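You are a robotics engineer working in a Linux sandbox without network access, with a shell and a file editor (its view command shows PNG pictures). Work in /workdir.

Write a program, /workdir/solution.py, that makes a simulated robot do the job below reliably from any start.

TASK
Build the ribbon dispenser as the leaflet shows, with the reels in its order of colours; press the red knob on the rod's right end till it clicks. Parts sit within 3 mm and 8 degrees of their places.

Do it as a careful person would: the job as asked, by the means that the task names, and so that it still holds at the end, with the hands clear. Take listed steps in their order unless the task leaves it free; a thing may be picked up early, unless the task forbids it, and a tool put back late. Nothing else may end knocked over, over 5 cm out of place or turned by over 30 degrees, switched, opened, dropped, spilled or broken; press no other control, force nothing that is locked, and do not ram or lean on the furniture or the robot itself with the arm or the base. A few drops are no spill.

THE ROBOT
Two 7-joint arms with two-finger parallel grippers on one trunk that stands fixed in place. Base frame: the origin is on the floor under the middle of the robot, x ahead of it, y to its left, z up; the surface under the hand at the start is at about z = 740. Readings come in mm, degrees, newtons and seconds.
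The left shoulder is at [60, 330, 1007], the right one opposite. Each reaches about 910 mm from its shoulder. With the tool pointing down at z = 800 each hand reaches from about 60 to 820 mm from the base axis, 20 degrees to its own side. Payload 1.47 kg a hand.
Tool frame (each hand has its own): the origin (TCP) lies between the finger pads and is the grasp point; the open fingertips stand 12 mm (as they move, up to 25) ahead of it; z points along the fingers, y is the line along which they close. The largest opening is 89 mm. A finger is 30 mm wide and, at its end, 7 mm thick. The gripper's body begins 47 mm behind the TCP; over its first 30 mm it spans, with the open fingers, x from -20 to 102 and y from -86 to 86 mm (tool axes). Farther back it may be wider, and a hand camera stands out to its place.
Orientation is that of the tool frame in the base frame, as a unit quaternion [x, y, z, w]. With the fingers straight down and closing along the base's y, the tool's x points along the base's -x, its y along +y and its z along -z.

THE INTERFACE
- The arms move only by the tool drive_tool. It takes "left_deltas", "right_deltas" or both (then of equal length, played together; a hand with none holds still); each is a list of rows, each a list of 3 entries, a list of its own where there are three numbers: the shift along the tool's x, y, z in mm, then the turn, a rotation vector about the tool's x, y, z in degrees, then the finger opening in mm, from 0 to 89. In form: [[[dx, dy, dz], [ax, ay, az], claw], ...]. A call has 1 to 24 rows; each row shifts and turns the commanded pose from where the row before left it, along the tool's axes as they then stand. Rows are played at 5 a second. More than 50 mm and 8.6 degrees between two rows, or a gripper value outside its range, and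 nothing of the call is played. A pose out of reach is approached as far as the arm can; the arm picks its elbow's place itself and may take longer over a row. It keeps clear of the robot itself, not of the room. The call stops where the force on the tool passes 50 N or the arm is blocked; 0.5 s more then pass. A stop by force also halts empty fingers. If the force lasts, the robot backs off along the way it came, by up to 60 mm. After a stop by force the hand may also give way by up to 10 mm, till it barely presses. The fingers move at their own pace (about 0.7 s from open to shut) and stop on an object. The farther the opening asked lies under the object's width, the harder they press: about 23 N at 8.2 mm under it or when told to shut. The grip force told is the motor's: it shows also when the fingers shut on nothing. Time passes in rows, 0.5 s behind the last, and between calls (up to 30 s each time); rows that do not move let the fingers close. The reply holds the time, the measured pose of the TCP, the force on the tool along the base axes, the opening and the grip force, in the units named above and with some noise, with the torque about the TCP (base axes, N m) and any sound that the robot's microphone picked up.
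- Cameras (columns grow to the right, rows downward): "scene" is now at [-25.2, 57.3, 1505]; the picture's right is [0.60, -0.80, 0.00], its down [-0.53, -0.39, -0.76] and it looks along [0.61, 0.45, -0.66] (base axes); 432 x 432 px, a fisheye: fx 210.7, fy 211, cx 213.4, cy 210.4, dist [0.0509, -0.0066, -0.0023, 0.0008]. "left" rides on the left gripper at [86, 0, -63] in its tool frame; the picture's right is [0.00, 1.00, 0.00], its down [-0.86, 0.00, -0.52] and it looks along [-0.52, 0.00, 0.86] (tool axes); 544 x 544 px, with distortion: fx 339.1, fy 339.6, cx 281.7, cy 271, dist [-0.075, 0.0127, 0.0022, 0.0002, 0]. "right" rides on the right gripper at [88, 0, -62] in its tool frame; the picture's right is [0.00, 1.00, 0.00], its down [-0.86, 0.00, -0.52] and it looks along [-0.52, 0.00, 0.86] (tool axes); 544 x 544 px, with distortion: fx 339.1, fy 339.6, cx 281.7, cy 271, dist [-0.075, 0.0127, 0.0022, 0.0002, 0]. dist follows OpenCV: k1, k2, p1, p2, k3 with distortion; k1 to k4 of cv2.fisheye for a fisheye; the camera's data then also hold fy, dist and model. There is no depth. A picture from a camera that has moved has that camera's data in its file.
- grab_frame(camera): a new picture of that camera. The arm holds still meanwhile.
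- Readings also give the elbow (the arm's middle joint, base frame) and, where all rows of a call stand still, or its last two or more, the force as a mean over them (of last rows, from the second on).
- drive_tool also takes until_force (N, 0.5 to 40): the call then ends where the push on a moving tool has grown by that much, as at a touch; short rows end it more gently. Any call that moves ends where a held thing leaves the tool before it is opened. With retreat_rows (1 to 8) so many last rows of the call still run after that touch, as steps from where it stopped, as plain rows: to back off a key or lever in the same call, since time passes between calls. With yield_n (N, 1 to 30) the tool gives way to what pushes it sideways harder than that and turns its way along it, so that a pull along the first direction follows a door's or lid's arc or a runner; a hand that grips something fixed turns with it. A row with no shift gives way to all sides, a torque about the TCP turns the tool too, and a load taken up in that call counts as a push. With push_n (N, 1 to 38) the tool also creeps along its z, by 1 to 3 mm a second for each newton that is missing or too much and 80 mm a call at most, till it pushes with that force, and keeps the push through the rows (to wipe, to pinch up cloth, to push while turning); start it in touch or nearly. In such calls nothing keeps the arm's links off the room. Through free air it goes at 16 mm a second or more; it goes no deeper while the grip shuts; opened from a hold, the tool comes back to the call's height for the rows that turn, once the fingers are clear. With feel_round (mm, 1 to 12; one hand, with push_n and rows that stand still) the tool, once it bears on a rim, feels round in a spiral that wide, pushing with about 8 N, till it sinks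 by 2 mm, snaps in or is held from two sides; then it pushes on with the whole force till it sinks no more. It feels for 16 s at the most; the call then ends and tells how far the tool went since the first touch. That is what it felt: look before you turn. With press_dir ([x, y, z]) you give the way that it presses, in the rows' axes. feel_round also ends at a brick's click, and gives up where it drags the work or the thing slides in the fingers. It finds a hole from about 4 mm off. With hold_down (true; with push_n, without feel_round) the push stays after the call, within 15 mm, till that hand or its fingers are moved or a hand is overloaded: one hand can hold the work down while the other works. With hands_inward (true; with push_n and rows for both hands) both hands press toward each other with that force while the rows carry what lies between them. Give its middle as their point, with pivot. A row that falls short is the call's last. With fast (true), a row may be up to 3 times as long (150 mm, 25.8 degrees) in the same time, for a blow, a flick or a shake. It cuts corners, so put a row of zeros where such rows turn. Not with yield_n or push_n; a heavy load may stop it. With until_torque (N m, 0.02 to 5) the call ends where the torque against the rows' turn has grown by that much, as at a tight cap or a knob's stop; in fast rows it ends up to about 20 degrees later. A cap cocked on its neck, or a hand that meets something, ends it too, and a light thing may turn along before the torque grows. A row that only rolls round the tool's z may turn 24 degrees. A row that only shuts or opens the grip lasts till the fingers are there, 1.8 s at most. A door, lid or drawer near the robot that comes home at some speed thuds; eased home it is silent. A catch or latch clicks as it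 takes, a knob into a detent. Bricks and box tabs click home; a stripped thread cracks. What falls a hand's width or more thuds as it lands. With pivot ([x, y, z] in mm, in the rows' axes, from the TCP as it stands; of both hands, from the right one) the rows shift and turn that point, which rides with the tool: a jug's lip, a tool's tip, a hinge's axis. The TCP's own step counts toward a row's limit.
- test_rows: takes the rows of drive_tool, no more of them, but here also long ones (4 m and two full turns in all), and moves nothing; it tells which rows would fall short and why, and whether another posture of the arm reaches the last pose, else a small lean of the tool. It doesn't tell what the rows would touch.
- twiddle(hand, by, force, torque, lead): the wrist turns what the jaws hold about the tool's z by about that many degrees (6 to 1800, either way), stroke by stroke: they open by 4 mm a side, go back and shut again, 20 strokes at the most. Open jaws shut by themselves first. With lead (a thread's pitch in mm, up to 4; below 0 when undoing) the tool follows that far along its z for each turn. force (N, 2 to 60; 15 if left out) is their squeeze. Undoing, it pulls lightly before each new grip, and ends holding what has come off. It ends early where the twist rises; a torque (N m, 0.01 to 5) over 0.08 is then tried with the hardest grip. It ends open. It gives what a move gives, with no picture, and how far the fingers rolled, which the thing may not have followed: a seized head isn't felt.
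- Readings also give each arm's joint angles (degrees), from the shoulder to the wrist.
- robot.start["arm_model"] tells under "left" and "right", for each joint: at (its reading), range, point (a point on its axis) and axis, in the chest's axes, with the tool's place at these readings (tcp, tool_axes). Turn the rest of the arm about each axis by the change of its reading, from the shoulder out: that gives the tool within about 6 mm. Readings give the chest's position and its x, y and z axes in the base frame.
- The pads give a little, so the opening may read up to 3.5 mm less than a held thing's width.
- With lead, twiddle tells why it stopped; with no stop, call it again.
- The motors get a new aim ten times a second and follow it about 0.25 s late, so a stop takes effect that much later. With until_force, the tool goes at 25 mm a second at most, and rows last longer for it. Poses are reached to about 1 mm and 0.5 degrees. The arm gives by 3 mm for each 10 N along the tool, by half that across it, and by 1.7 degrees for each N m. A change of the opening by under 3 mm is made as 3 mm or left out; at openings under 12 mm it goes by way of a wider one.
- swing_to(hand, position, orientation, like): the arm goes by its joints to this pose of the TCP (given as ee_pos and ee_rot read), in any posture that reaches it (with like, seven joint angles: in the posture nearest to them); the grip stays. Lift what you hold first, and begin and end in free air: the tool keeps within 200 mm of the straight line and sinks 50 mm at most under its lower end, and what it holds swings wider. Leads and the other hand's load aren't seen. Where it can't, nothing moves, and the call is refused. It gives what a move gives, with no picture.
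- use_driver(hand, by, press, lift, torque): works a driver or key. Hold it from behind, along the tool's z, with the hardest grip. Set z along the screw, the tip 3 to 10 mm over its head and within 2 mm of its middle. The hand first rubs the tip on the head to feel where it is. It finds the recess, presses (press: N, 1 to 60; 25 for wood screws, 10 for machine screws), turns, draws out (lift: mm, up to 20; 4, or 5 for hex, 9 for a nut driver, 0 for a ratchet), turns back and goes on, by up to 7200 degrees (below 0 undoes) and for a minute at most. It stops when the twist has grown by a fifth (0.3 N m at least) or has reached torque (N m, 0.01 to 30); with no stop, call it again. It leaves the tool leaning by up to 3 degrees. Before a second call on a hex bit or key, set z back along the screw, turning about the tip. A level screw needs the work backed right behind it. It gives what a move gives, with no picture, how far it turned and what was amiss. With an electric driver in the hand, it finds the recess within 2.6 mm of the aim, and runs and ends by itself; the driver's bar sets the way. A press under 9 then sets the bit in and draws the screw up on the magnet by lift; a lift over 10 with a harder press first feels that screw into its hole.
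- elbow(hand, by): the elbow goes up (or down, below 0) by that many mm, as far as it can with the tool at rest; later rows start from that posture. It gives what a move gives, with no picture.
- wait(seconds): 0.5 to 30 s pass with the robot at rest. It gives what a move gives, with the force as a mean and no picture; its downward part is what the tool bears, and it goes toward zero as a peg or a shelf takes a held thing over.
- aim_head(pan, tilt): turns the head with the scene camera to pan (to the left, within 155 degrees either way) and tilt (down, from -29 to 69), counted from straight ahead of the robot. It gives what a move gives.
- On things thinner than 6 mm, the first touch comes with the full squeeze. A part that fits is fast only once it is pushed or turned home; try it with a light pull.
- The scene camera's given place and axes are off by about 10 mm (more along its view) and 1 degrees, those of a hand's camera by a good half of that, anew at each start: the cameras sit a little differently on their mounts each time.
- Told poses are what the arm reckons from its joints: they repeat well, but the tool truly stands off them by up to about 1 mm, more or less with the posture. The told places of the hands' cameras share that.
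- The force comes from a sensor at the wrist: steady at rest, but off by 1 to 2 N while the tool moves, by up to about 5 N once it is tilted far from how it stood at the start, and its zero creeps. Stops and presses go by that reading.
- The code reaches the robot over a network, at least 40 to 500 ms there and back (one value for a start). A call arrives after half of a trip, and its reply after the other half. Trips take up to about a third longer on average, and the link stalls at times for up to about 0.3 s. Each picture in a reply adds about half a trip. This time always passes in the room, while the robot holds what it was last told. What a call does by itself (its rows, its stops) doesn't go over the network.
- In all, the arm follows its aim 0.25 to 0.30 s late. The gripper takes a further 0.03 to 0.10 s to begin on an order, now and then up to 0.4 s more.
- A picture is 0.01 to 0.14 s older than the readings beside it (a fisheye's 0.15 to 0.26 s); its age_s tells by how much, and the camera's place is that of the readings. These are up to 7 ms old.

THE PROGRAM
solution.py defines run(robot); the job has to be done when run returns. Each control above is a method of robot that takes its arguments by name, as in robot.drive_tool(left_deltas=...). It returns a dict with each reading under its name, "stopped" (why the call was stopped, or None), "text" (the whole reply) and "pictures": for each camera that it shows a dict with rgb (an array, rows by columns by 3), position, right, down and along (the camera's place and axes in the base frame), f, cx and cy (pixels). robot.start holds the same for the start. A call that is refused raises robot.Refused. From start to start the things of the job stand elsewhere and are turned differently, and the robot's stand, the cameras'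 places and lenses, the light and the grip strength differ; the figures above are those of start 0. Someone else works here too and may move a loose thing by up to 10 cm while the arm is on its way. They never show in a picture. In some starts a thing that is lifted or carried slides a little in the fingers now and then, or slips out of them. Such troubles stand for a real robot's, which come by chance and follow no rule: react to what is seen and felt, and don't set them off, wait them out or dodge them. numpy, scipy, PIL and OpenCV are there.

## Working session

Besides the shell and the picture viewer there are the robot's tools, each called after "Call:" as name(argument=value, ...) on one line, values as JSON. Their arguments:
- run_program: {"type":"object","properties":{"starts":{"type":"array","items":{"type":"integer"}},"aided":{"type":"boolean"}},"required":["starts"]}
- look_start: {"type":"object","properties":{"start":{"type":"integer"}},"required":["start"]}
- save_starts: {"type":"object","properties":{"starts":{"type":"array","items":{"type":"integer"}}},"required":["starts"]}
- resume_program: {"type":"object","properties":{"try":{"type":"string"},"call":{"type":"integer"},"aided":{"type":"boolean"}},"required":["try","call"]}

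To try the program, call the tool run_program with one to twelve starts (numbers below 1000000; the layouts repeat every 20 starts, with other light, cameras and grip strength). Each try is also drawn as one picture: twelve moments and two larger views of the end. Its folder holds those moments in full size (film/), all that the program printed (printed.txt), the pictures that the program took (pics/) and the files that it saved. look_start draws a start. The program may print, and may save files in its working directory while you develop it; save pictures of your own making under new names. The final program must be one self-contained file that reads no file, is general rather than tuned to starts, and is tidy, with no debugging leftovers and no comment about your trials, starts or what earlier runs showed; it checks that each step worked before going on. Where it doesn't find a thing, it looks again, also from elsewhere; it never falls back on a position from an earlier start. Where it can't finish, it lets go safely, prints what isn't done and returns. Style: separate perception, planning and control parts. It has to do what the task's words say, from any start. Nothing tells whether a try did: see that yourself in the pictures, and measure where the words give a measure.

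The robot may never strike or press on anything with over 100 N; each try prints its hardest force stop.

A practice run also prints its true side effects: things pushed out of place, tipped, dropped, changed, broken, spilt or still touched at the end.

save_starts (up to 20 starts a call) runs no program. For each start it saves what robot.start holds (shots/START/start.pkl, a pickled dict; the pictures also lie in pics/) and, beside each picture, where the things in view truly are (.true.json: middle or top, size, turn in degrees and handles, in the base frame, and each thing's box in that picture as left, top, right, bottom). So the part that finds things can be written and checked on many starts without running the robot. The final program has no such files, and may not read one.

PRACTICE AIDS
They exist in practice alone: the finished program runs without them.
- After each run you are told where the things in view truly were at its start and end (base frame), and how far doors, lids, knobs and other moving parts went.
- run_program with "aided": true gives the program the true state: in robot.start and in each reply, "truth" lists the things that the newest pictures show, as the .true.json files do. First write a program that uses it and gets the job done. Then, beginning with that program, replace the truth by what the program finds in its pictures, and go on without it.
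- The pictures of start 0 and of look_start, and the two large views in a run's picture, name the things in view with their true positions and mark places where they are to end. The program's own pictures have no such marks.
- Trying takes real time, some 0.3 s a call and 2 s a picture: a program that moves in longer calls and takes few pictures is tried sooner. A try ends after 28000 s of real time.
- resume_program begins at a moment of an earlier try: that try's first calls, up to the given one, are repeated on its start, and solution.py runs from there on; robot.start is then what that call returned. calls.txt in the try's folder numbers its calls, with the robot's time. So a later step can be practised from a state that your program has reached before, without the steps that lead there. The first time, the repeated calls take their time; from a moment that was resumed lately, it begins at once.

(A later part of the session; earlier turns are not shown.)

```bash
cd /workdir && cp -r src src_v7 && wc -l src/* && cat src/d_scene.py
```

```text
   107 src/a_geometry.py
   278 src/b_models.py
   289 src/c_sight.py
   567 src/d_scene.py
   480 src/e_planning.py
   159 src/f_control.py
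   652 src/g_job.py
   117 src/z_dev.py
  2649 total


# ---------------------------------------------------------------------------
# Perception, second half: finding the things and keeping track of them
# ---------------------------------------------------------------------------

CELL = 2.0                      # the mesh of maps of the table
LEAFLET_SLOPE = 60.0
ON_TABLE = (20, 20, 0, 0, 0, 10)
IN_SEAT = {"reel": (2, 0.7, 0.4, 0, 1.5, 2), "divider": (0.5, 0.5, 0.3, 0.5, 1.5, 1),
           "cheek": (0.5, 0.5, 0.3, 0.5, 1.5, 1), "rod": (5, 0.7, 0.5, 0, 0.4, 0.5),
           "knob": (2, 1, 0.5, 0, 2, 4), "bar": (5, 0.7, 0.5, 0, 0.4, 0.5)}
LOOSE = (2, 2, 2, 3, 3, 3)
HALF_TURN = turn(z=180)
COLOURS = ("red", "orange", "yellow", "green", "teal", "blue", "purple")
HUE_BORDERS = (10, 37, 80, 160, 202, 270, 330)
LEAST_AGREEMENT = {"board": 0.4, "cheek": 0.33, "divider": 0.33, "reel": 0.25, "rod": 0.18, "knob": 0.2, "bar": 0.25}


def is_brown(colour):
    hue, saturation, brightness = np.moveaxis(colour, -1, 0)
    return ((hue < 27) | (hue > 350)) & (saturation > 0.25) & (saturation < 0.75) & (brightness < 0.46)


def is_pale(colour):
    return (colour[..., 1] < 0.25) & (colour[..., 2] > 0.3)


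def is_vivid(colour):
    return (colour[..., 1] > 0.66) & (colour[..., 2] > 0.18)


def colour_index(hue):
    return np.searchsorted(HUE_BORDERS, hue) % len(COLOURS)


def has_colour(colour, name):
    """Wood is near to orange and yellow in hue, so these have to be the more saturated."""
    least = 0.68 if name in ("orange", "yellow") else 0.45
    return (colour_index(colour[..., 0]) == COLOURS.index(name)) & (colour[..., 1] > least) & (colour[..., 2] > 0.12)


def suits(colour, part):
    """Whether the part could have this colour. The rod's wood is a little redder than the table's."""
    if part.colour:
        return has_colour(colour, part.colour)
    if part.kind == "rod":
        return (np.abs(colour[..., 0] - 26) < 4) & (np.abs(colour[..., 1] - 0.57) < 0.12) & (colour[..., 2] > 0.35)
    return (colour[..., 1] < 0.3) & (colour[..., 2] > 0.2)


FEATURES = {
    "edges": edge_field,
    "brown": lambda image: is_brown(hsv(image))[..., None],
    "white": lambda image: is_pale(hsv(image))[..., None] - 0.5,
    "parts": lambda image: (is_vivid(hsv(image)) | is_pale(hsv(image)))[..., None],
}


def patch(x0, x1, y0, y1, weight):
    """Rows of x, y and value, which fill a rectangle and sum to the weight."""
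    points = Box([x0, y0, 0], [x1, y1, 0]).lattice(1.0)
    points[:, 2] = weight / len(points)
    return points


def surround(x, y, weight, width=14.0):
    return np.vstack([patch(-x, x, y, y + width, weight * 0.35), patch(-x, x, -y - width, -y, weight * 0.35),
                      patch(x, x + width, -y, y, weight * 0.15), patch(-x - width, -x, -y, y, weight * 0.15)])


def stencil(kind, seats):
    """How a board or holder with parts at these places looks from above: layers of height, feature and rows."""
    shape = SHAPES[kind]
    x, y, _ = shape.hull.high
    if kind == "board":
        top = shape.points[:, 2] == BOARD_TOP
        layers = [(BOARD_TOP, "edges", np.hstack([shape.points[top, :2], shape.tangents[top, :2] * 2 / top.sum()]))]
    else:
        layers = [(8.0, "brown", np.vstack([patch(-x, x, -y, y, 1), surround(x + 4, y + 4, -1)]))]
    spots = [(carry(pose, SHAPES[part].middle * [1, 0, 1]), SHAPES[part].hull.high)
             for part, pose in seats if part not in ("rod", "bar")]
    if spots:
        rows = [patch(at[0] - size[0], at[0] + size[0], at[1] - size[1] * 0.7, at[1] + size[1] * 0.7, 1 / len(spots))
                for at, size in spots]
        layers.append((spots[0][0][2] + 5, "parts", np.vstack(rows + [surround(x + 10, y + 20, -1)])))
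    return layers


LEAFLET_STENCIL = [(0.0, "white", np.vstack([patch(-208, 208, 1, 11, 1), patch(-208, 208, -13, -1, -1),
                                             patch(-232, -214, 1, 11, -0.1), patch(214, 232, 1, 11, -0.1)]))]


def scan(views, table, layers, yaws, count, apart_by=30.0):
    """The best places on the table for a stencil, as pairs of score and pose."""
    x, y = np.meshgrid(np.arange(130, 930, CELL), np.arange(-560, 900, CELL))
    reach = int(max(np.linalg.norm(rows[:, :2], axis=1).max() for _, _, rows in layers) / CELL) + 2
    maps = []
    for height, feature, _ in layers:
        grid = np.dstack([x, y, np.full(x.shape, table + height)])
        flats = [view.flatten(grid) for view in views]
        mean = sum(FEATURES[feature](image) * seen[..., None] for image, seen in flats)
        mean = mean / np.maximum(sum(seen * 1.0 for _, seen in flats), 1)[..., None]
        maps.append(np.pad(mean.astype(np.float32), ((reach, reach), (reach, reach), (0, 0))))
    best, best_yaw = np.full(x.shape, -np.inf), np.zeros(x.shape)
    for yaw in yaws:
        spin, score = turn(z=yaw)[:2, :2].T, 0.0
        for (_, feature, rows), seen in zip(layers, maps):
            values = rows[:, 2:]
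            if feature == "edges":
                values = -doubled(unit(values @ spin)) * np.linalg.norm(values, axis=1, keepdims=True)
            cells = np.round(rows[:, :2] @ spin / CELL).astype(int) + reach
            template = np.zeros((2 * reach + 1, 2 * reach + 1, values.shape[1]), np.float32)
            np.add.at(template, (cells[:, 1], cells[:, 0]), values)
            score = score + cv2.matchTemplate(seen, template, cv2.TM_CCORR)
        best_yaw[score > best] = yaw
        best = np.maximum(best, score)
    found = []
    for _ in range(count):
        cell = np.unravel_index(best.argmax(), best.shape)
        found.append((best[cell], shift(x[cell], y[cell]) @ turn(z=best_yaw[cell])))
        best[np.hypot(x - x[cell], y - y[cell]) < apart_by] = -np.inf
    return found


class Clue(Trace):
    """What a view shows of a lost part: its colour, and edges, as far as the other things don't account for them."""

    def __init__(self, view, part, others, leaflets):
        self.view, self.shape = copy.copy(view), part.shape
        points, tangents = part.shape.edges(300 * UP)
        few = np.linspace(0, len(points) - 1, 70).astype(int)
        self.points, self.tangents = points[few], tangents[few]
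        self.edges, self.colour = view.field.copy(), suits(hsv(view.balanced), part).astype(np.float32)
        for trace in traces_of([view], others, others):
            for pixel in np.round(trace.project()[1]).astype(int).tolist():
                cv2.circle(self.edges, pixel, 3, (0, 0), -1)
            if trace.thing.colour == part.colour and trace.thing.kind in IN_SEAT:
                self.blank(trace.project()[1])
        for pose in leaflets:
            self.blank(view.project(carry(pose, Box([-214, 0, 0], [214, 310, 0]).lattice(8.0))))

    def blank(self, pixels):
        pixels = pixels[(pixels > -99).all(axis=1)]
        if len(pixels):
            cv2.fillConvexPoly(self.colour, cv2.convexHull(pixels.astype(np.int32)), 0)

    def score(self, poses, scale):
        """How well the part would suit the picture at each of the poses, give or take so many mm."""
        if self.shape.flanks:
            poses = rolled(poses, self.view.eye - poses[:, :3, 3])
        self.view.field = cv2.GaussianBlur(self.edges, (0, 0), scale / 2) * (1 + scale / 5)
        colour = cv2.GaussianBlur(self.colour, (0, 0), scale / 2)
        return (pick(colour, self.view.project(carry_all(poses, self.shape.core[:40]))).mean(axis=1)
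                + 2 * self.support(poses).mean(axis=1))


def strew(shape, points, chance):
    """Poses in which the shape covers the points: most of them level, on a face or upright, the rest anyhow."""
    count = len(points)
    sixes = np.zeros((count, 6))
    sixes[:, 4] = chance.choice([0, 90, -90] if shape.hull.high[0] < 50 else [0], count)
    poses = twists(chance.uniform(-180, 180, (count, 1)) * [0, 0, 0, 0, 0, 1]) @ twists(sixes)
    poses[::3, :3, :3] = Rotation.from_quat(chance.normal(size=(len(poses[::3]), 4))).as_matrix()
    poses[:, :3, 3] = points - np.einsum("nij,nj->ni", poses[:, :3, :3], chance.choice(shape.core, count))
    return poses


def hunt(clues, points, floor):
    """The poses that suit the clues best. Guesses through the points are bettered by trial, in ever finer steps."""
    shape, chance = clues[0].shape, np.random.default_rng(0)
    middle, size = shift(*shape.middle), np.linalg.norm(shape.hull.high - shape.middle)

    def judge(poses, scale):
        poses[:, 2, 3] += np.maximum(floor - carry_all(poses, clues[0].points)[..., 2].min(axis=1), 0)
        return sum(clue.score(poses, scale) for clue in clues)

    poses = strew(shape, chance.choice(points, 12000), chance)
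    scores = judge(poses, 8)
    for scale, count in ((8, 200), (6, 150), (5, 100), (4, 80), (3, 60), (3, 50), (2, 40), (2, 30), (1.5, 30), (1, 30)):
        poses = poses[np.argsort(-scores)[:count]]
        steps = chance.normal(size=(count, 40, 6)) * scale * np.repeat([0.6, 45 / size], 3)
        steps *= chance.choice([0, 0.5, 1, 4], steps.shape, p=[0.35, 0.3, 0.27, 0.08])
        steps[:, 0], steps[:, 1:4] = 0, 180 * np.eye(6)[3:]
        trials = poses[:, None] @ middle @ twists(steps.reshape(-1, 6)).reshape(count, -1, 4, 4) @ inverse(middle)
        scores = judge(trials.reshape(-1, 4, 4), scale).reshape(count, -1)
        poses, scores = trials[np.arange(count), scores.argmax(axis=1)], scores.max(axis=1)
    return poses[np.argsort(-scores)]


class Scene:
    """What the robot knows of its cameras, the table and the things on it."""

    def __init__(self):
        self.mounts = {hand: Link(CAMERA_MOUNT, (8, 8, 10, 0.6, 0.6, 0.6)) for hand in HANDS}
        self.lenses = {hand: Lens() for hand in HANDS}
        self.fingers = [Thing("fingers", hand, np.eye(4), (0.05, 0.05, 0.2, 0, 0, 0)) for hand in HANDS]
        self.table = Thing("table", None, shift(z=740.0), (0, 0, 8, 0, 0, 0))
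        self.things, self.leaflets = [], []
        self.first_views = []

    @property
    def height(self):
        return self.table.pose()[2, 3]

    def all_of(self, *kinds):
        return [thing for thing in self.things if thing.kind in kinds]

    def the(self, kind):
        return next(iter(self.all_of(kind)), None)

    def load(self, carrier):
        return [thing for thing in self.things if thing.parent is carrier]

    def settle(self, views, things, reaches=((5, 3), (2, 2)), also=()):
        """Fits the things to the views and tells for each how well it agrees with them."""
        slack = [link for view in views for chain in view.tools.values() for link in chain[1:]]
        for stage in reaches:
            traces = traces_of(views, things, self.things)
            fit(traces, [thing.link for thing in things] + slack + list(also), stage)
        return {thing: agreement([trace for trace in traces if trace.thing is thing]) for thing in things}

    def best_views(self, views, thing, count):
        """The views that show most of a thing, near ones first."""
        def worth(view):
            points = carry(thing.pose(view.tools), thing.shape.core)
            return view.shows(points).mean() ** 3 / np.linalg.norm(points[0] - view.eye)

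        return sorted(views, key=worth, reverse=True)[:count]

    def core_colours(self, views, thing):
        others = [other for other in self.things if other is not thing]
        found = [np.zeros((0, 3))]
        for view in views:
            points = carry(thing.pose(view.tools), thing.shape.core)
            seen = view.shows(points, others)
            if seen.any():
                found.append(view.colours(points[seen]))
        return np.vstack(found)

    def take_stock(self, views):
        """Finds all things afresh. Returns the kind of one that is missing, or None."""
        self.things = []
        self.sight_cameras(views)
        for kind in ("board", *SEATS):
            if not self.find(views, kind):
                return kind
        self.calibrate(views)
        self.learn_colours(views)
        self.find_leaflets(views)
        if len(self.all_of("cheek")) != 2:
            return "pair of cheeks"
        return None if len({reel.colour for reel in self.all_of("reel")} - {None}) == 5 else "colour of each reel"

    # The cameras

    def sight_cameras(self, views):
        """Finds roughly how each camera sits on its hand, from the open fingers."""
        for fingers in self.fingers:
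            own, mount = [view for view in views if view.hand == fingers.parent], self.mounts[fingers.parent]
            sweep(traces_of(own[:2], [fingers], []), mount, (21, 21, 28, 0, 0, 0), (1.5, 1.5, 2.5, 1, 1, 1))
            fit(traces_of(own, [fingers], []), [mount], (5, 4, 3, 2))

    def calibrate(self, views):
        """Fits cameras, table and things to all views at once."""
        self.first_views = views
        cameras = [*self.mounts.values(), *self.lenses.values(), self.table.link]
        self.settle(views, self.things + self.fingers, ((8, 6, 5, 4), (4, 4, 3, 3)), cameras)
        self.tell_ends(views)
        sharp = [thing for thing in self.things if thing.kind not in SEATS]
        holders = [holder.link for holder in self.all_of(*SEATS)]
        return self.settle(views, sharp + self.fingers, ((3, 3, 2, 2, 2),), cameras + holders)

    # The board and the holders

    def find(self, views, kind):
        """Finds the board or a holder, with what it carries. Tells whether it is there."""
        carrier = self.the(kind)
        new = carrier is None
        if new:
            carrier = Thing(kind, self.table, np.eye(4), ON_TABLE)
            self.things += [carrier] + [Thing(kinds[0], carrier, pose, IN_SEAT[kinds[0]])
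                                        for kinds, pose in SEATS.get(kind, [])]
        load, before = self.load(carrier), carrier.link
        layers = stencil(kind, [(part.kind, part.link.mean) for part in load])
        yaws = np.arange(0, 180 if new and kind != "board" else 360, 4.0)
        tries = []
        for score, pose in scan(views, self.height, layers, yaws, 3):
            if score < 0.3 or tries and score < 0.7 * tries[0][2]:
                break
            for flip in (np.eye(4), shift(y=2 * SLOT_Y) @ HALF_TURN) if kind == "board" else (np.eye(4),):
                carrier.put(self.table, pose @ flip, ON_TABLE)
                tries.append((self.home_in(self.best_views(views, carrier, 3), carrier), carrier.link, score))
        share, carrier.link, _ = max(tries, key=lambda entry: entry[0] + entry[2], default=(0, before, 0))
        if share < 0.25:
            carrier.link = before
            if new:
                self.things = [thing for thing in self.things if thing not in [carrier] + load]
            return False
        if new:
            self.tell_parts(self.best_views(views, carrier, 4), carrier)
        return True

    def home_in(self, views, carrier, span=9.0):
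< truncated lines 315-316 >
...]
        group = [carrier] + self.load(carrier)
        sweep(traces_of(views, group, self.things), carrier.link, (span, span, 0, 0, 0, 4), (1.5, 1.5, 1, 1, 1, 1))
        for view in views:
            start = carrier.link.pose
            traces = traces_of([view], group, self.things)
            fit(traces, [carrier.link], (6, 4, 3, 2))
            shares.append((agreement(traces), carrier.link.pose))
            carrier.link.pose = start
        share, carrier.link.pose = max(shares, key=lambda entry: entry[0])
        return share

    def tell_parts(self, views, holder):
        """Finds out by their colours which kind of part each seat holds, and where the cheeks' arms are."""
        def share(part, test):
            return test(self.core_colours(views, part)).sum()

        for part in self.load(holder):
            if part.kind == "divider" and share(part, is_vivid) > share(part, is_pale):
                part.kind, part.shape = "cheek", SHAPES["cheek"]
                self.choose_way(part, lambda: share(part, is_vivid))
            elif part.kind == "bar":
                self.choose_way(holder, lambda: share(part, is_pale))

    @staticmethod
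    def choose_way(thing, merit):
        """Turns a thing round if that has more merit."""
        links = [Link(pose, thing.link.spread) for pose in (thing.link.pose, thing.link.pose @ HALF_TURN)]
        merits = []
        for thing.link in links:
            merits.append(merit())
        thing.link = links[int(np.argmax(merits))]

    def tell_ends(self, views):
        """Finds out at which end the rod has its head, and as far as can be seen the knob its bore."""
        rod, knob = self.the("rod"), self.the("knob")

        def merit(part):
            sweep(traces_of(views, [part], self.things), part.link, (12, 0, 0, 0, 0, 0), (1, 1, 1, 1, 1, 1))
            return self.settle(views, [part])[part]

        self.choose_way(rod, lambda: merit(rod))
        self.choose_way(knob, lambda: merit(knob))

    def tell_bore(self, view, knob):
        """Turns the knob round if the face that it shows to the camera is not the one that was expected."""
        pose = knob.pose(view.tools)
        eye = unit(carry(inverse(pose), view.eye))
        x = KNOB_HALF * np.sign(eye[0])
        middle = view.colours(carry(pose, np.vstack([circle(x, radius)[::6] for radius in (1.5, 3, 4.5)])))[:, 2]
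        rim = view.colours(carry(pose, circle(x, 6.7)[::6]))[:, 2]
        if abs(eye[0]) > 0.3 and (np.percentile(middle, 20) / np.median(rim) < 0.8) != (x < 0):
            knob.put(knob.parent, knob.link.pose @ HALF_TURN, knob.link.spread)

    def learn_colours(self, views):
        for part in self.all_of("reel", "cheek", "knob"):
            colours = self.core_colours(views, part)
            hues = colours[is_vivid(colours), 0]
            if len(hues):
                part.colour = COLOURS[np.bincount(colour_index(hues)).argmax()]

    # Keeping track

    def has_its_colour(self, views, part):
        """Whether a part has the right colour, if the views show enough of it to tell."""
        colours = self.core_colours(views, part)
        return len(colours) <= 20 or part.kind in ("board", "rod") or suits(colours, part).mean() > 0.25

    def confirms(self, views, part, share):
        """Whether a fitted part has both the edges and the colour that it should have. A pale one takes on the tint
        of what is near, so very good edges will do for it."""
        spare = share - LEAST_AGREEMENT[part.kind]
        return spare > 0.25 and not part.colour or spare > 0 and self.has_its_colour(views, part)

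    def follow(self, views, carrier):
        """Fits a carrier and its load anew, if they are still near where they were. Tells whether they are."""
        group = [carrier] + self.load(carrier)
        before = [thing.link.pose for thing in group]
        share, best = 0.45, before
        for span in (0.0, 15.0):
            for thing, pose in zip(group, before):
                thing.link.pose = pose
            carrier.put(self.table, before[0], ON_TABLE)
            if span:
                self.home_in(views, carrier, span)
            fit(traces_of(views, group, self.things), [carrier.link], (6, 4))
            self.settle(views, group, ((3, 2, 2),))
            share, best = max((share, best), (agreement(traces_of(views, group, self.things)),
                                              [thing.link.pose for thing in group]), key=lambda entry: entry[0])
            if share > (0.7 if carrier.kind in SEATS else 0.45):
                break
        for thing, pose in zip(group, best):
            thing.link.pose = pose
        if best is not before and carrier.kind in SPACING:
            self.count_seats(views, carrier)
        return best is not before

    def count_seats(self, views, carrier):
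        """Slots and seats look alike, so a fit may lie some of them off. Shifts it to where most of it agrees."""
        fitted, tries = carrier.link.pose, []
        for count in range(-3, 4):
            carrier.link.pose = fitted @ shift(count * SPACING[carrier.kind])
            traces = traces_of(views, [carrier] + self.load(carrier), self.things)
            merit = agreement(traces) ** 2 * sum(trace.trust.sum() for trace in traces)
            tries.append((merit if count else 1.05 * merit + 1, carrier.link.pose))
        carrier.link.pose = max(tries, key=lambda entry: entry[0])[1]
        carrier.link.mean = carrier.link.mean @ inverse(fitted) @ carrier.link.pose

    def reseat(self, holder):
        """Takes the parts in a holder to sit just as it has them, where it leaves them no play."""
        for part in self.load(holder):
            part.link.mean = min((seat @ flip for _, seat in SEATS[holder.kind] for flip in (np.eye(4), HALF_TURN)),
                                 key=lambda seat: sum(apart(seat, part.link.pose)))
            part.link.pose = part.link.mean @ twist(part.link.strayed() * (part.link.spread > 1.5))

    def swung(self, views, part):
        """Finds how far a part that is pinched has swung about the line between the fingers."""
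        x, z, angle = np.mgrid[-8:9:2, -8:9:2, -50:51:2].reshape(3, -1)
        pivot = shift(z=fingertip(views[0].openings[part.parent]) - 5)
        poses = pivot @ twists(np.column_stack([x, 0 * x, z, 0 * x, angle, 0 * x])) @ inverse(pivot) @ part.link.pose
        traces, tool = traces_of(views, [part], self.things), pose_of(views[0].tools[part.parent])
        support = sum(trace.support(tool @ poses).sum(axis=1) for trace in traces) - np.abs(angle) / 5
        part.put(part.parent, poses[support.argmax()], LOOSE)

    def sees(self, views, part):
        """Fits a part closely, and if that fails a little farther off. Tells whether it is there."""
        before = part.link
        part.link = copy.copy(before)
        if self.confirms(views, part, self.settle(views, [part], ((5, 4, 3), (2, 2)))[part]):
            return True
        part.link = copy.copy(before)
        level = np.sqrt(np.maximum(1 - part.pose(views[0].tools)[2, :3] ** 2, 0))
        sweep(traces_of(views, [part], self.things), part.link, np.r_[6 * level, 0, 0, 0], (0.8, 0.8, 0.8, 1, 1, 1))
        part.link.mean = part.link.pose
        if self.confirms(views, part, self.settle(views, [part], ((3, 2), (2, 2)))[part] - 0.1):
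            return True
        part.link = before
        return False

    def gauge(self, views, part):
        """Measures how a part sits between the fingers, where it may have slid. Tells whether that worked."""
        before, loose, tries = part.link, part.link.spread > 1.5, []
        down = -part.pose(views[0].tools)[2, :3]
        for span, sunk in ((3.0, 0), (9.0, 6), (9.0, 18)):
            part.put(part.parent, before.pose @ shift(*sunk * down * loose[:3]), before.spread)
            spans, steps = loose * np.array([span] * 3 + [span * 1.7] * 3), np.array([1.0] * 3 + [1.5] * 3)
            if part.shape.hull.high[0] > 50:
                spans[3:], steps[3:] = spans[3:] / 3, steps[3:] / 3
            sweep(traces_of(views, [part], self.things), part.link, spans, steps * (1.3 if sunk else 1))
            part.link.mean = part.link.pose
            share = self.settle(views, [part], ((4, 3), (2, 2)))[part]
            if not sunk and self.confirms(views, part, share - 0.25):
                return True
            if self.confirms(views, part, share):
                tries.append((share - (0.03 if sunk else 0), part.link))
        part.link = max(tries, key=lambda entry: entry[0], default=(0, before))[1]
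        return bool(tries)

    @staticmethod
    def coloured(points, masks):
        """For some hundreds of points, in how many of the views they lie on the mask."""
        pixels = [view.project(points.reshape(-1, 100, 3)) for view, _ in masks]
        hits = sum(pick(mask, at) for (_, mask), at in zip(masks, pixels))
        seen = sum(pick(np.ones_like(mask), at) for (_, mask), at in zip(masks, pixels))
        return (hits / np.maximum(seen, 2.5)).ravel()

    def stale(self, points, part):
        """How far the first views already showed a part's colour at the points, away from the holders."""
        masks = [(view, suits(hsv(view.balanced), part).astype(np.float32)) for view in self.first_views]
        share = self.coloured(points, masks)
        for holder in self.all_of(*SEATS):
            share[holder.shape.hull.at(holder.pose()).gap(points * [1, 1, 0] + self.height * UP) < 25] = 0
        return np.maximum(share, self.printed(points))

    def printed(self, points):
        """Whether the points lie on or behind a leaflet, where all that is seen is a drawing."""
        return np.any([LEAFLET.at(pose).gap(points) < 1 for pose in self.leaflets], axis=0)

    def fresh_colour(self, clues, part, spot, reach):
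        """Points about a spot at which the views show a part's colour, where the first views did not."""
        points = np.random.default_rng(0).normal(size=(300000, 3)) * [reach, reach, 25]
        points = np.column_stack([spot[:2] + points[:, :2], self.height + np.abs(points[:, 2])])
        now = self.coloured(points, [(clue.view, clue.colour) for clue in clues])
        best = np.argsort(-now)[:20000]
        return points[best][np.argsort(self.stale(points[best], part) - now[best])[:500]]

    def niches(self, part):
        """Poses of a part in the free seats and places that it could have dropped into."""
        poses = [self.the("board").pose() @ place for place in (ALL_PLACES[part.kind] if part.shape.flanks else SLOTS)]
        poses += [self.the(holder).pose() @ seat for holder in SEATS for kinds, seat in SEATS[holder]
                  if part.kind in kinds]
        taken = [thing.pose() for thing in self.all_of(*IN_SEAT)
                 if thing is not part and thing.shape.flanks == part.shape.flanks]
        return [pose @ flip for pose in poses if all(apart(pose, other)[0] > 8 for other in taken)
                for flip in (np.eye(4), HALF_TURN)]

    def guesses(self, clues, part, spot, reach):
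        """Poses that a lost part may have. The knob's outline tells little of its turn, so each turn is tried."""
        poses, known = [], []
        for pose in hunt(clues, self.fresh_colour(clues, part, spot, reach), self.height):
            core = carry(pose, part.shape.core)
            if len(poses) < 6 and all(tree.query(core)[0].max() > 4 for tree in known):
                poses.append(pose)
                known.append(cKDTree(core))
        if part.kind == "knob":
            turns = [turn(z=yaw) for yaw in range(0, 360, 20)] + [turn(y=90), turn(y=-90)]
            poses += [shift(*poses[0][:3, 3]) @ way for way in turns]
        return poses + [pose for pose in self.niches(part) if np.linalg.norm(pose[:2, 3] - spot[:2]) < 1.5 * reach]

    def seek(self, views, part, spot, reach):
        """Looks for a part that may lie anyhow, about so far from a spot. Leaves it at the likeliest pose, and tells
        whether that is sure."""
        others = [thing for thing in self.things if thing is not part]
        clues, tries = [Clue(view, part, others, self.leaflets) for view in views], []
        for pose in self.guesses(clues, part, spot, reach):
            part.put(self.table, inverse(self.table.pose()) @ pose, LOOSE)
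            near = self.best_views(views, part, 4)
            share = self.settle(near, [part], ((4, 3), (3, 2, 2)))[part]
            merit = np.mean([clue.score(part.pose()[None], 1.0) for clue in clues])
            core = carry(part.pose(), part.shape.core[:100])
            old = self.stale(core, part).mean() > 0.4
            sure = self.printed(core).mean() < 0.3 and self.confirms(near, part, share - (0.32 if old else 0.12))
            tries.append((share + merit - 0.3 * old, sure, part.link.pose))
        _, sure, pose = max(tries, key=lambda entry: entry[0])
        part.put(self.table, rolled(pose, UP) if part.shape.flanks else pose, LOOSE)
        if part.kind == "knob":
            self.tell_bore(max(near, key=lambda view: abs(unit(carry(inverse(part.pose()), view.eye))[0])), part)
        return sure

    def bare(self, points):
        """Whether one of the first views showed bare wood at these points on the table."""
        wood = np.zeros(len(points), bool)
        for view in self.first_views:
            hue, saturation, brightness = view.colours(points).T
            wood |= (view.shows(points) & (np.abs(hue - 33) < 8) & (np.abs(saturation - 0.48) < 0.17)
                     & (brightness > 0.25))
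        return wood

    # The leaflets

    def find_leaflets(self, views):
        """Finds the sheets that lean at the back by their lower edges."""
        found = scan(views, self.height, LEAFLET_STENCIL, np.arange(-120, -59, 1.0), 2, apart_by=400.0)
        self.leaflets = [self.table.pose() @ pose @ turn(x=LEAFLET_SLOPE) for score, pose in found if score > 0.06]

    def read_order(self):
        """The reels from left to right, as a leaflet's last panel shows them from above; None if none is read."""
        reels = self.all_of("reel")
        x, y = np.meshgrid(np.arange(65.0, 215.0), np.arange(20.0, 85.0))
        readings = []
        for leaflet, view in itertools.product(self.leaflets, self.first_views):
            image, seen = view.flatten(carry(leaflet, np.dstack([x, y, np.zeros(x.shape)])))
            spots = []
            for reel in reels:
                cover = cv2.blur((has_colour(hsv(image), reel.colour) & seen) * 1.0, (9, 25))
                best = cover >= cover.max() - 0.05
                spots.append((np.median(x[best]), cover.max()))
            places, covers = np.array(spots).T
            gaps = np.diff(np.sort(places))
            if covers.min() > 0.5 and np.ptp(gaps) < 0.4 * gaps.mean():
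                readings.append((covers.min(), np.argsort(places)))
        return [reels[i] for i in max(readings, key=lambda entry: entry[0])[1]] if readings else None
```

```bash
cd /workdir && cat src/c_sight.py && cat dev/snap.py
```

```text
# ---------------------------------------------------------------------------
# Perception, first half: pictures, and fitting shapes to their edges
# ---------------------------------------------------------------------------

HANDS = ("left", "right")
CAMERA_MOUNT = frame([86.5, 0.0, -62.8], [0, 1, 0], [-0.5165, 0.0, 0.8563])
WOOD = (160, 128, 90)


class Link:
    """A pose that a fit may change. It is expected at mean, give or take spread (three shifts, three turns)."""

    def __init__(self, pose=np.eye(4), spread=(0, 0, 0, 0, 0, 0)):
        self.pose, self.mean, self.spread = pose, pose, np.array(spread, float)

    def strayed(self):
        return untwist(inverse(self.mean) @ self.pose)

    def nudge(self, step):
        self.pose = self.pose @ twist(step)


class Lens:
    """How a lens departs from its data: focal length (per cent), centre (pixels), distortion (per cent)."""

    def __init__(self):
        self.error, self.spread = np.zeros(4), np.array([0.3, 1.5, 1.5, 0.1])

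    def strayed(self):
        return self.error

    def nudge(self, step):
        self.error = self.error + step


def pose_of(chain):
    return functools.reduce(np.matmul, [link.pose for link in chain])


class Thing:
    """A thing and its pose on its parent, which is another thing or a hand."""

    def __init__(self, kind, parent, pose, spread):
        self.kind, self.shape, self.colour = kind, SHAPES.get(kind), None
        self.put(parent, pose, spread)

    def put(self, parent, pose, spread):
        self.parent, self.link = parent, Link(pose, spread)

    def chain(self, tools):
        if self.parent in HANDS:
            return tools[self.parent] + [self.link]
        return (self.parent.chain(tools) if self.parent else []) + [self.link]

    def in_hand(self):
        return self.parent in HANDS or self.parent is not None and self.parent.in_hand()

    def pose(self, tools=None):
        return pose_of(self.chain(tools))


def edge_field(image):
    """For each pixel the way of its edge as cosine and sine of twice the angle, scaled by how clear the edge is."""
    smooth = cv2.GaussianBlur(image.astype(np.float32), (0, 0), 0.8)
    gx, gy = (cv2.Sobel(smooth, cv2.CV_32F, *order, scale=0.125) for order in ((1, 0), (0, 1)))
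    field = cv2.GaussianBlur(np.dstack([(gx * gx - gy * gy).sum(axis=2), 2 * (gx * gy).sum(axis=2)]), (0, 0), 0.8)
    return field / (np.linalg.norm(field, axis=2, keepdims=True) + 60.0)


def doubled(directions):
    x, y = np.moveaxis(directions, -1, 0)
    return np.stack([x * x - y * y, 2 * x * y], axis=-1)


def pick(image, pixels):
    """The image's values at an array of rows by columns of pixels."""
    return cv2.remap(image, pixels.astype(np.float32), None, cv2.INTER_LINEAR)


def hsv(rgb):
    return cv2.cvtColor(rgb.astype(np.float32) / 255, cv2.COLOR_RGB2HSV)


def balance(rgb):
    """The picture with its colour cast and exposure evened out by the wood that it shows."""
    hue, saturation, brightness = np.moveaxis(hsv(rgb[::4, ::4]), -1, 0)
    wood = rgb[::4, ::4][(hue > 20) & (hue < 52) & (saturation > 0.22) & (saturation < 0.7) & (brightness > 0.3)]
    gain = np.array(WOOD) / np.median(wood, axis=0) if len(wood) > 300 else 1.0
    return np.clip(cv2.GaussianBlur(rgb, (0, 0), 0.6) * gain, 0, 255).astype(np.uint8)


class View:
    """A picture of a hand's camera, with the chains of links that lead to both tools as they then stood."""

    def __init__(self, picture, hand, mount, lens, tools, openings):
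        self.picture, self.hand, self.lens, self.tools, self.openings = picture, hand, lens, tools, openings
        self.chain = tools[hand] + [mount]
        self.rgb = np.ascontiguousarray(picture["rgb"])
        self.light = cv2.GaussianBlur(self.rgb.astype(np.float32) ** 2 / 255, (0, 0), 0.6)
        self.field = edge_field(self.rgb)
        self.balanced = balance(self.rgb)

    @property
    def eye(self):
        return pose_of(self.chain)[:3, 3]

    def moved(self, tools, openings):
        """This view as it would be with the hands at other poses; good only for asking what it shows."""
        view = copy.copy(self)
        view.tools, view.openings = {hand: [Link(pose)] for hand, pose in tools.items()}, openings
        view.chain = view.tools[self.hand] + self.chain[-1:]
        return view

    def project(self, points, lens_step=0.0):
        data, error = self.picture, self.lens.error + lens_step
        k1, k2, p1, p2, k3 = data["dist"]
        x, y, z = np.moveaxis(carry(inverse(pose_of(self.chain)), points), -1, 0)
        x, y = x / np.maximum(z, 1e-3), y / np.maximum(z, 1e-3)
        rr = np.minimum(x * x + y * y, 4.0)
        radial = 1 + rr * (k1 + error[3] / 100 + rr * (k2 + rr * k3))
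        u = x * radial + 2 * p1 * x * y + p2 * (rr + 2 * x * x)
        v = y * radial + p1 * (rr + 2 * y * y) + 2 * p2 * x * y
        zoom = 1 + error[0] / 100
        pixels = np.stack([u * data["f"] * zoom + data["cx"] + error[1],
                           v * data["fy"] * zoom + data["cy"] + error[2]], axis=-1)
        return np.where(rr[..., None] < 4.0, pixels, -100.0)

    def shows(self, points, things=(), hands=HANDS):
        """Which points lie in the picture, with none of these things and hands before them."""
        pixels, eye = self.project(points), self.eye
        seen = np.all((pixels > 4) & (pixels < np.array(self.rgb.shape[1::-1]) - 5), axis=1)
        for hand in hands:
            boxes = hand_boxes(self.openings[hand])
            for box in boxes[:-2] if hand == self.hand else boxes:
                seen[seen] = ~box.at(pose_of(self.tools[hand]), 0.7).hides(points[seen], eye)
        for thing in things:
            back = inverse(thing.pose(self.tools))
            seen[seen] = ~thing.shape.hides(carry(back, points[seen]), carry(back, eye))
        return seen

    def colours(self, points):
        """Hue (degrees), saturation and brightness (0 to 1) where the points appear."""
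        return hsv(pick(self.balanced, self.project(points).reshape(-1, 1, 2)))[:, 0]

    def flatten(self, points):
        """The picture laid on a grid of points, and where on it something is seen."""
        coarse = points[::3, ::3]
        seen = self.shows(coarse.reshape(-1, 3)).reshape(coarse.shape[:2]).astype(np.uint8)
        seen = cv2.resize(cv2.erode(seen, np.ones((3, 3))), points.shape[1::-1], interpolation=cv2.INTER_NEAREST)
        return pick(self.balanced, self.project(points)), seen > 0


class Trace:
    """The edge points of a thing that a view ought to show."""

    def __init__(self, view, thing, others):
        self.view, self.thing, self.chain = view, thing, thing.chain(view.tools)
        pose = pose_of(self.chain)
        points, tangents = thing.shape.edges(carry(inverse(pose), view.eye))
        if thing.kind == "fingers":
            seen = view.shows(carry(pose, points), hands=()) & (thing.parent == view.hand)
        else:
            seen = view.shows(carry(pose, points), {thing, *others})
        self.points, self.tangents = points[seen], tangents[seen]
        self.trust = np.ones(len(self.points))

    def project(self, poses=None):
        """The points in the base frame and in the picture, and the edges' normals there."""
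        poses = pose_of(self.chain) if poses is None else poses
        points = carry_all(poses, self.points)
        pixels = self.view.project(points)
        along = unit(self.view.project(carry_all(poses, self.points + 0.2 * self.tangents)) - pixels)
        return points, pixels, along[..., ::-1] * [-1, 1]

    def measure(self, reach):
        """How far the picture's edges lie off the points along the normals, and how clear they are."""
        _, pixels, normals = self.project()
        steps = np.arange(-reach - 1, reach + 1.01, 0.5)
        line = pixels[:, None] + steps[None, :, None] * normals[:, None]
        along = (normals[:, ::-1] * [1, -1])[:, None]
        light = np.mean([pick(self.view.light, line + side * along) for side in (-1.2, 0, 1.2)], axis=0)
        slope = np.linalg.norm(light[:, 2:] - light[:, :-2], axis=2)
        shade = np.sqrt(255 * np.maximum(light, 0))
        contrast = np.linalg.norm(shade[:, 2:] - shade[:, :-2], axis=2)
        peak = (slope[:, 1:-1] >= slope[:, :-2]) & (slope[:, 1:-1] > slope[:, 2:])
        merit = peak * slope[:, 1:-1] * np.exp(-2 * (steps[2:-2] / reach) ** 2)
        row, best = np.arange(len(pixels)), merit.argmax(axis=1) + 1
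        before, top, after = slope[row, best - 1], slope[row, best], slope[row, best + 1]
        offset = steps[best + 1] + 0.25 * (before - after) / np.minimum(before - 2 * top + after, -1e-6)
        clear = np.clip((contrast[row, best] - 3) / 12, 0, 1) * peak.any(axis=1)
        return np.clip(offset, -reach, reach), clear * self.trust

    def support(self, poses=None):
        """How much edge of the right way the picture has under each point."""
        _, pixels, normals = self.project(poses)
        field = pick(self.view.field, pixels.reshape(-1, len(self.points), 2)).reshape(pixels.shape)
        return (field * doubled(normals)).sum(axis=-1)

    def jacobian(self, columns, width):
        points, pixels, normals = self.project()

        def rate(moved):
            return ((moved - pixels) * normals).sum(axis=1) / 0.1

        pull = np.column_stack([rate(self.view.project(points + 0.1 * axis)) for axis in np.eye(3)])
        rows = np.zeros((len(points), width))
        for chain, sign in ((self.chain, 1), (self.view.chain, -1)):
            for depth, link in enumerate(chain):
                if link in columns:
                    pose = pose_of(chain[:depth + 1])
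                    local = pull @ pose[:3, :3]
                    lever = np.radians(np.cross(carry(inverse(pose), points), local))
                    rows[:, columns[link]] += sign * np.hstack([local, lever])
        if self.view.lens in columns:
            rows[:, columns[self.view.lens]] = np.column_stack(
                [rate(self.view.project(points, 0.1 * axis)) for axis in np.eye(4)])
        return rows


def traces_of(views, things, others):
    """The traces of the things in the views. Edges that run close beside others are hardly trusted."""
    found = []
    for view in views:
        traces = [trace for trace in (Trace(view, thing, others) for thing in things) if len(trace.points) > 2]
        if not traces:
            continue
        _, pixels, normals = (np.vstack(column) for column in zip(*(trace.project() for trace in traces)))
        a, b = cKDTree(pixels).query_pairs(5, output_type="ndarray").T
        across = np.abs(((pixels[a] - pixels[b]) * normals[a]).sum(axis=1))
        crowded = (np.abs((normals[a] * normals[b]).sum(axis=1)) > 0.95) & (across > 0.7) & (across < 3)
        trust = np.ones(len(pixels))
        trust[np.r_[a[crowded], b[crowded]]] = 0.1
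        for trace, share in zip(traces, np.split(trust, np.cumsum([len(trace.points) for trace in traces]))):
            trace.trust = share
        found += traces
    return found


def fit(traces, free, reaches):
    """Changes the free links and lenses till the traces lie on the pictures' edges, seeking ever nearer."""
    if not traces:
        return
    free = list(dict.fromkeys(free))
    ends = np.cumsum([len(item.spread) for item in free])
    columns = {item: slice(end - len(item.spread), end) for item, end in zip(free, ends)}
    stiffness = 1 / np.maximum(np.concatenate([item.spread for item in free]), 1e-4) ** 2
    for reach in reaches:
        offset, clear = (np.concatenate(column) for column in zip(*(trace.measure(reach) for trace in traces)))
        rows = np.vstack([trace.jacobian(columns, ends[-1]) for trace in traces])
        strayed = np.concatenate([item.strayed() for item in free])
        step = np.zeros(ends[-1])
        for scale in reach / np.array([2.0, 3.0, 4.0, 4.0]):
            weighted = rows.T * (clear / (1 + ((offset - rows @ step) / scale) ** 2) ** 2)
            step = np.linalg.solve(weighted @ rows + np.diag(stiffness), weighted @ offset - stiffness * strayed)
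        for item in free:
            item.nudge(step[columns[item]])


def sweep(traces, link, spans, steps):
    """Sets the link to the pose on a grid about it (six spans and steps) where the traces have most support."""
    axes = [np.arange(-int(span / step), int(span / step) + 1) * step for span, step in zip(spans, steps)]
    sixes = np.array(list(itertools.product(*axes)), float)
    moves = twists(sixes)
    support = -0.01 * np.linalg.norm(sixes / np.maximum(spans, 1e-6), axis=1)
    total = sum(len(trace.points) for trace in traces)
    for trace in traces:
        few = copy.copy(trace)
        stride = max(1, total // 250)
        few.points, few.tangents = trace.points[::stride], trace.tangents[::stride]
        if link in trace.chain:
            pivot = pose_of(trace.chain[:trace.chain.index(link) + 1])
            poses = pivot @ moves @ inverse(pivot) @ pose_of(trace.chain)
        else:
            pivot = pose_of(trace.view.chain)
            poses = pivot @ np.linalg.inv(moves) @ inverse(pivot) @ pose_of(trace.chain)
        support += few.support(poses).sum(axis=1) * stride / total
    link.nudge(sixes[support.argmax()])


def agreement(traces):
    """The share of the traces' points that lie on an edge of the picture."""
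    hits = total = 0.0
    for trace in traces:
        offset, clear = trace.measure(2.5)
        hits += (np.minimum(clear * 2, trace.trust) * (np.abs(offset) < 0.8) * (trace.support() > 0.1)).sum()
        total += trace.trust.sum()
    return hits / (total + 10)
exec(open('/workdir/dev/lib.py').read())
_z=open('/workdir/src/z_dev.py').read()
exec(_z[_z.index('def restore'):_z.index('class Rec')])
class Fake:
    def __init__(s,r): s.start=r
_cache={}
def snaps(run):
    d=glob.glob(f'/workdir/runs/{run}*/snaps.pkl')[0]
    if d not in _cache: _cache[d]=pickle.load(open(d,'rb'))
    return os.path.dirname(d),_cache[d]
def picfile(d,D,n):
    ns=[v['n'] for s in D['snaps'] for v in s['views']]
    fs=sorted((f for f in glob.glob(d+'/pics/*.png') if 'scene' not in f),key=lambda f:int(os.path.basename(f).split('_')[0]))
    return fs[len(fs)-len(ns)+ns.index(n)]
def load(run,*calls):
    """Job in the state of the last of these looks, with their views."""
    d,D=snaps(run); sn=[s for s in D['snaps'] if any(v['n'] in calls for v in s['views'])]
    st=sn[-1]['state']; J=Job(Fake(st['reading'])); restore(J,st); views=[]; made={}
    for s in sn:
        for v in s['views']:
            if v['n'] not in calls: continue
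            rgb=np.array(Image.open(picfile(d,D,v['n'])).convert('RGB'))
            tools={h:made.setdefault((h,c[0].tobytes()),[Link(c[0]),Link(np.eye(4),TOOL_SLACK)]) for h,c in v['tools'].items()}
            w=View(dict(v['pic'],rgb=rgb),v['hand'],J.scene.mounts[v['hand']],J.scene.lenses[v['hand']],tools,v['openings']); w.n=v['n']; views.append(w); J.latest[w.hand]=w
    J.truth=sn[-1]['truth']
    return J,views
def show(J,views,things=None,centre=None,r=130,sc=3,cols=None,out='/workdir/pics/a.png',raw=False):
    S=J.scene; tr=traces_of(views,things or S.things,S.things); ims=[]
    for v in views:
        for t in ([[],tr] if raw else [tr]):
            im=draw(v,t,sc,rot=False)
            if centre is not None:
                c=np.clip(v.project(np.array([centre]))[0],r,544-r).astype(int); im=im[(c[1]-r)*sc:(c[1]+r)*sc,(c[0]-r)*sc:(c[0]+r)*sc]
            ims.append(im[::-1,::-1])
    tile(ims,cols or min(len(ims),2),out)
```

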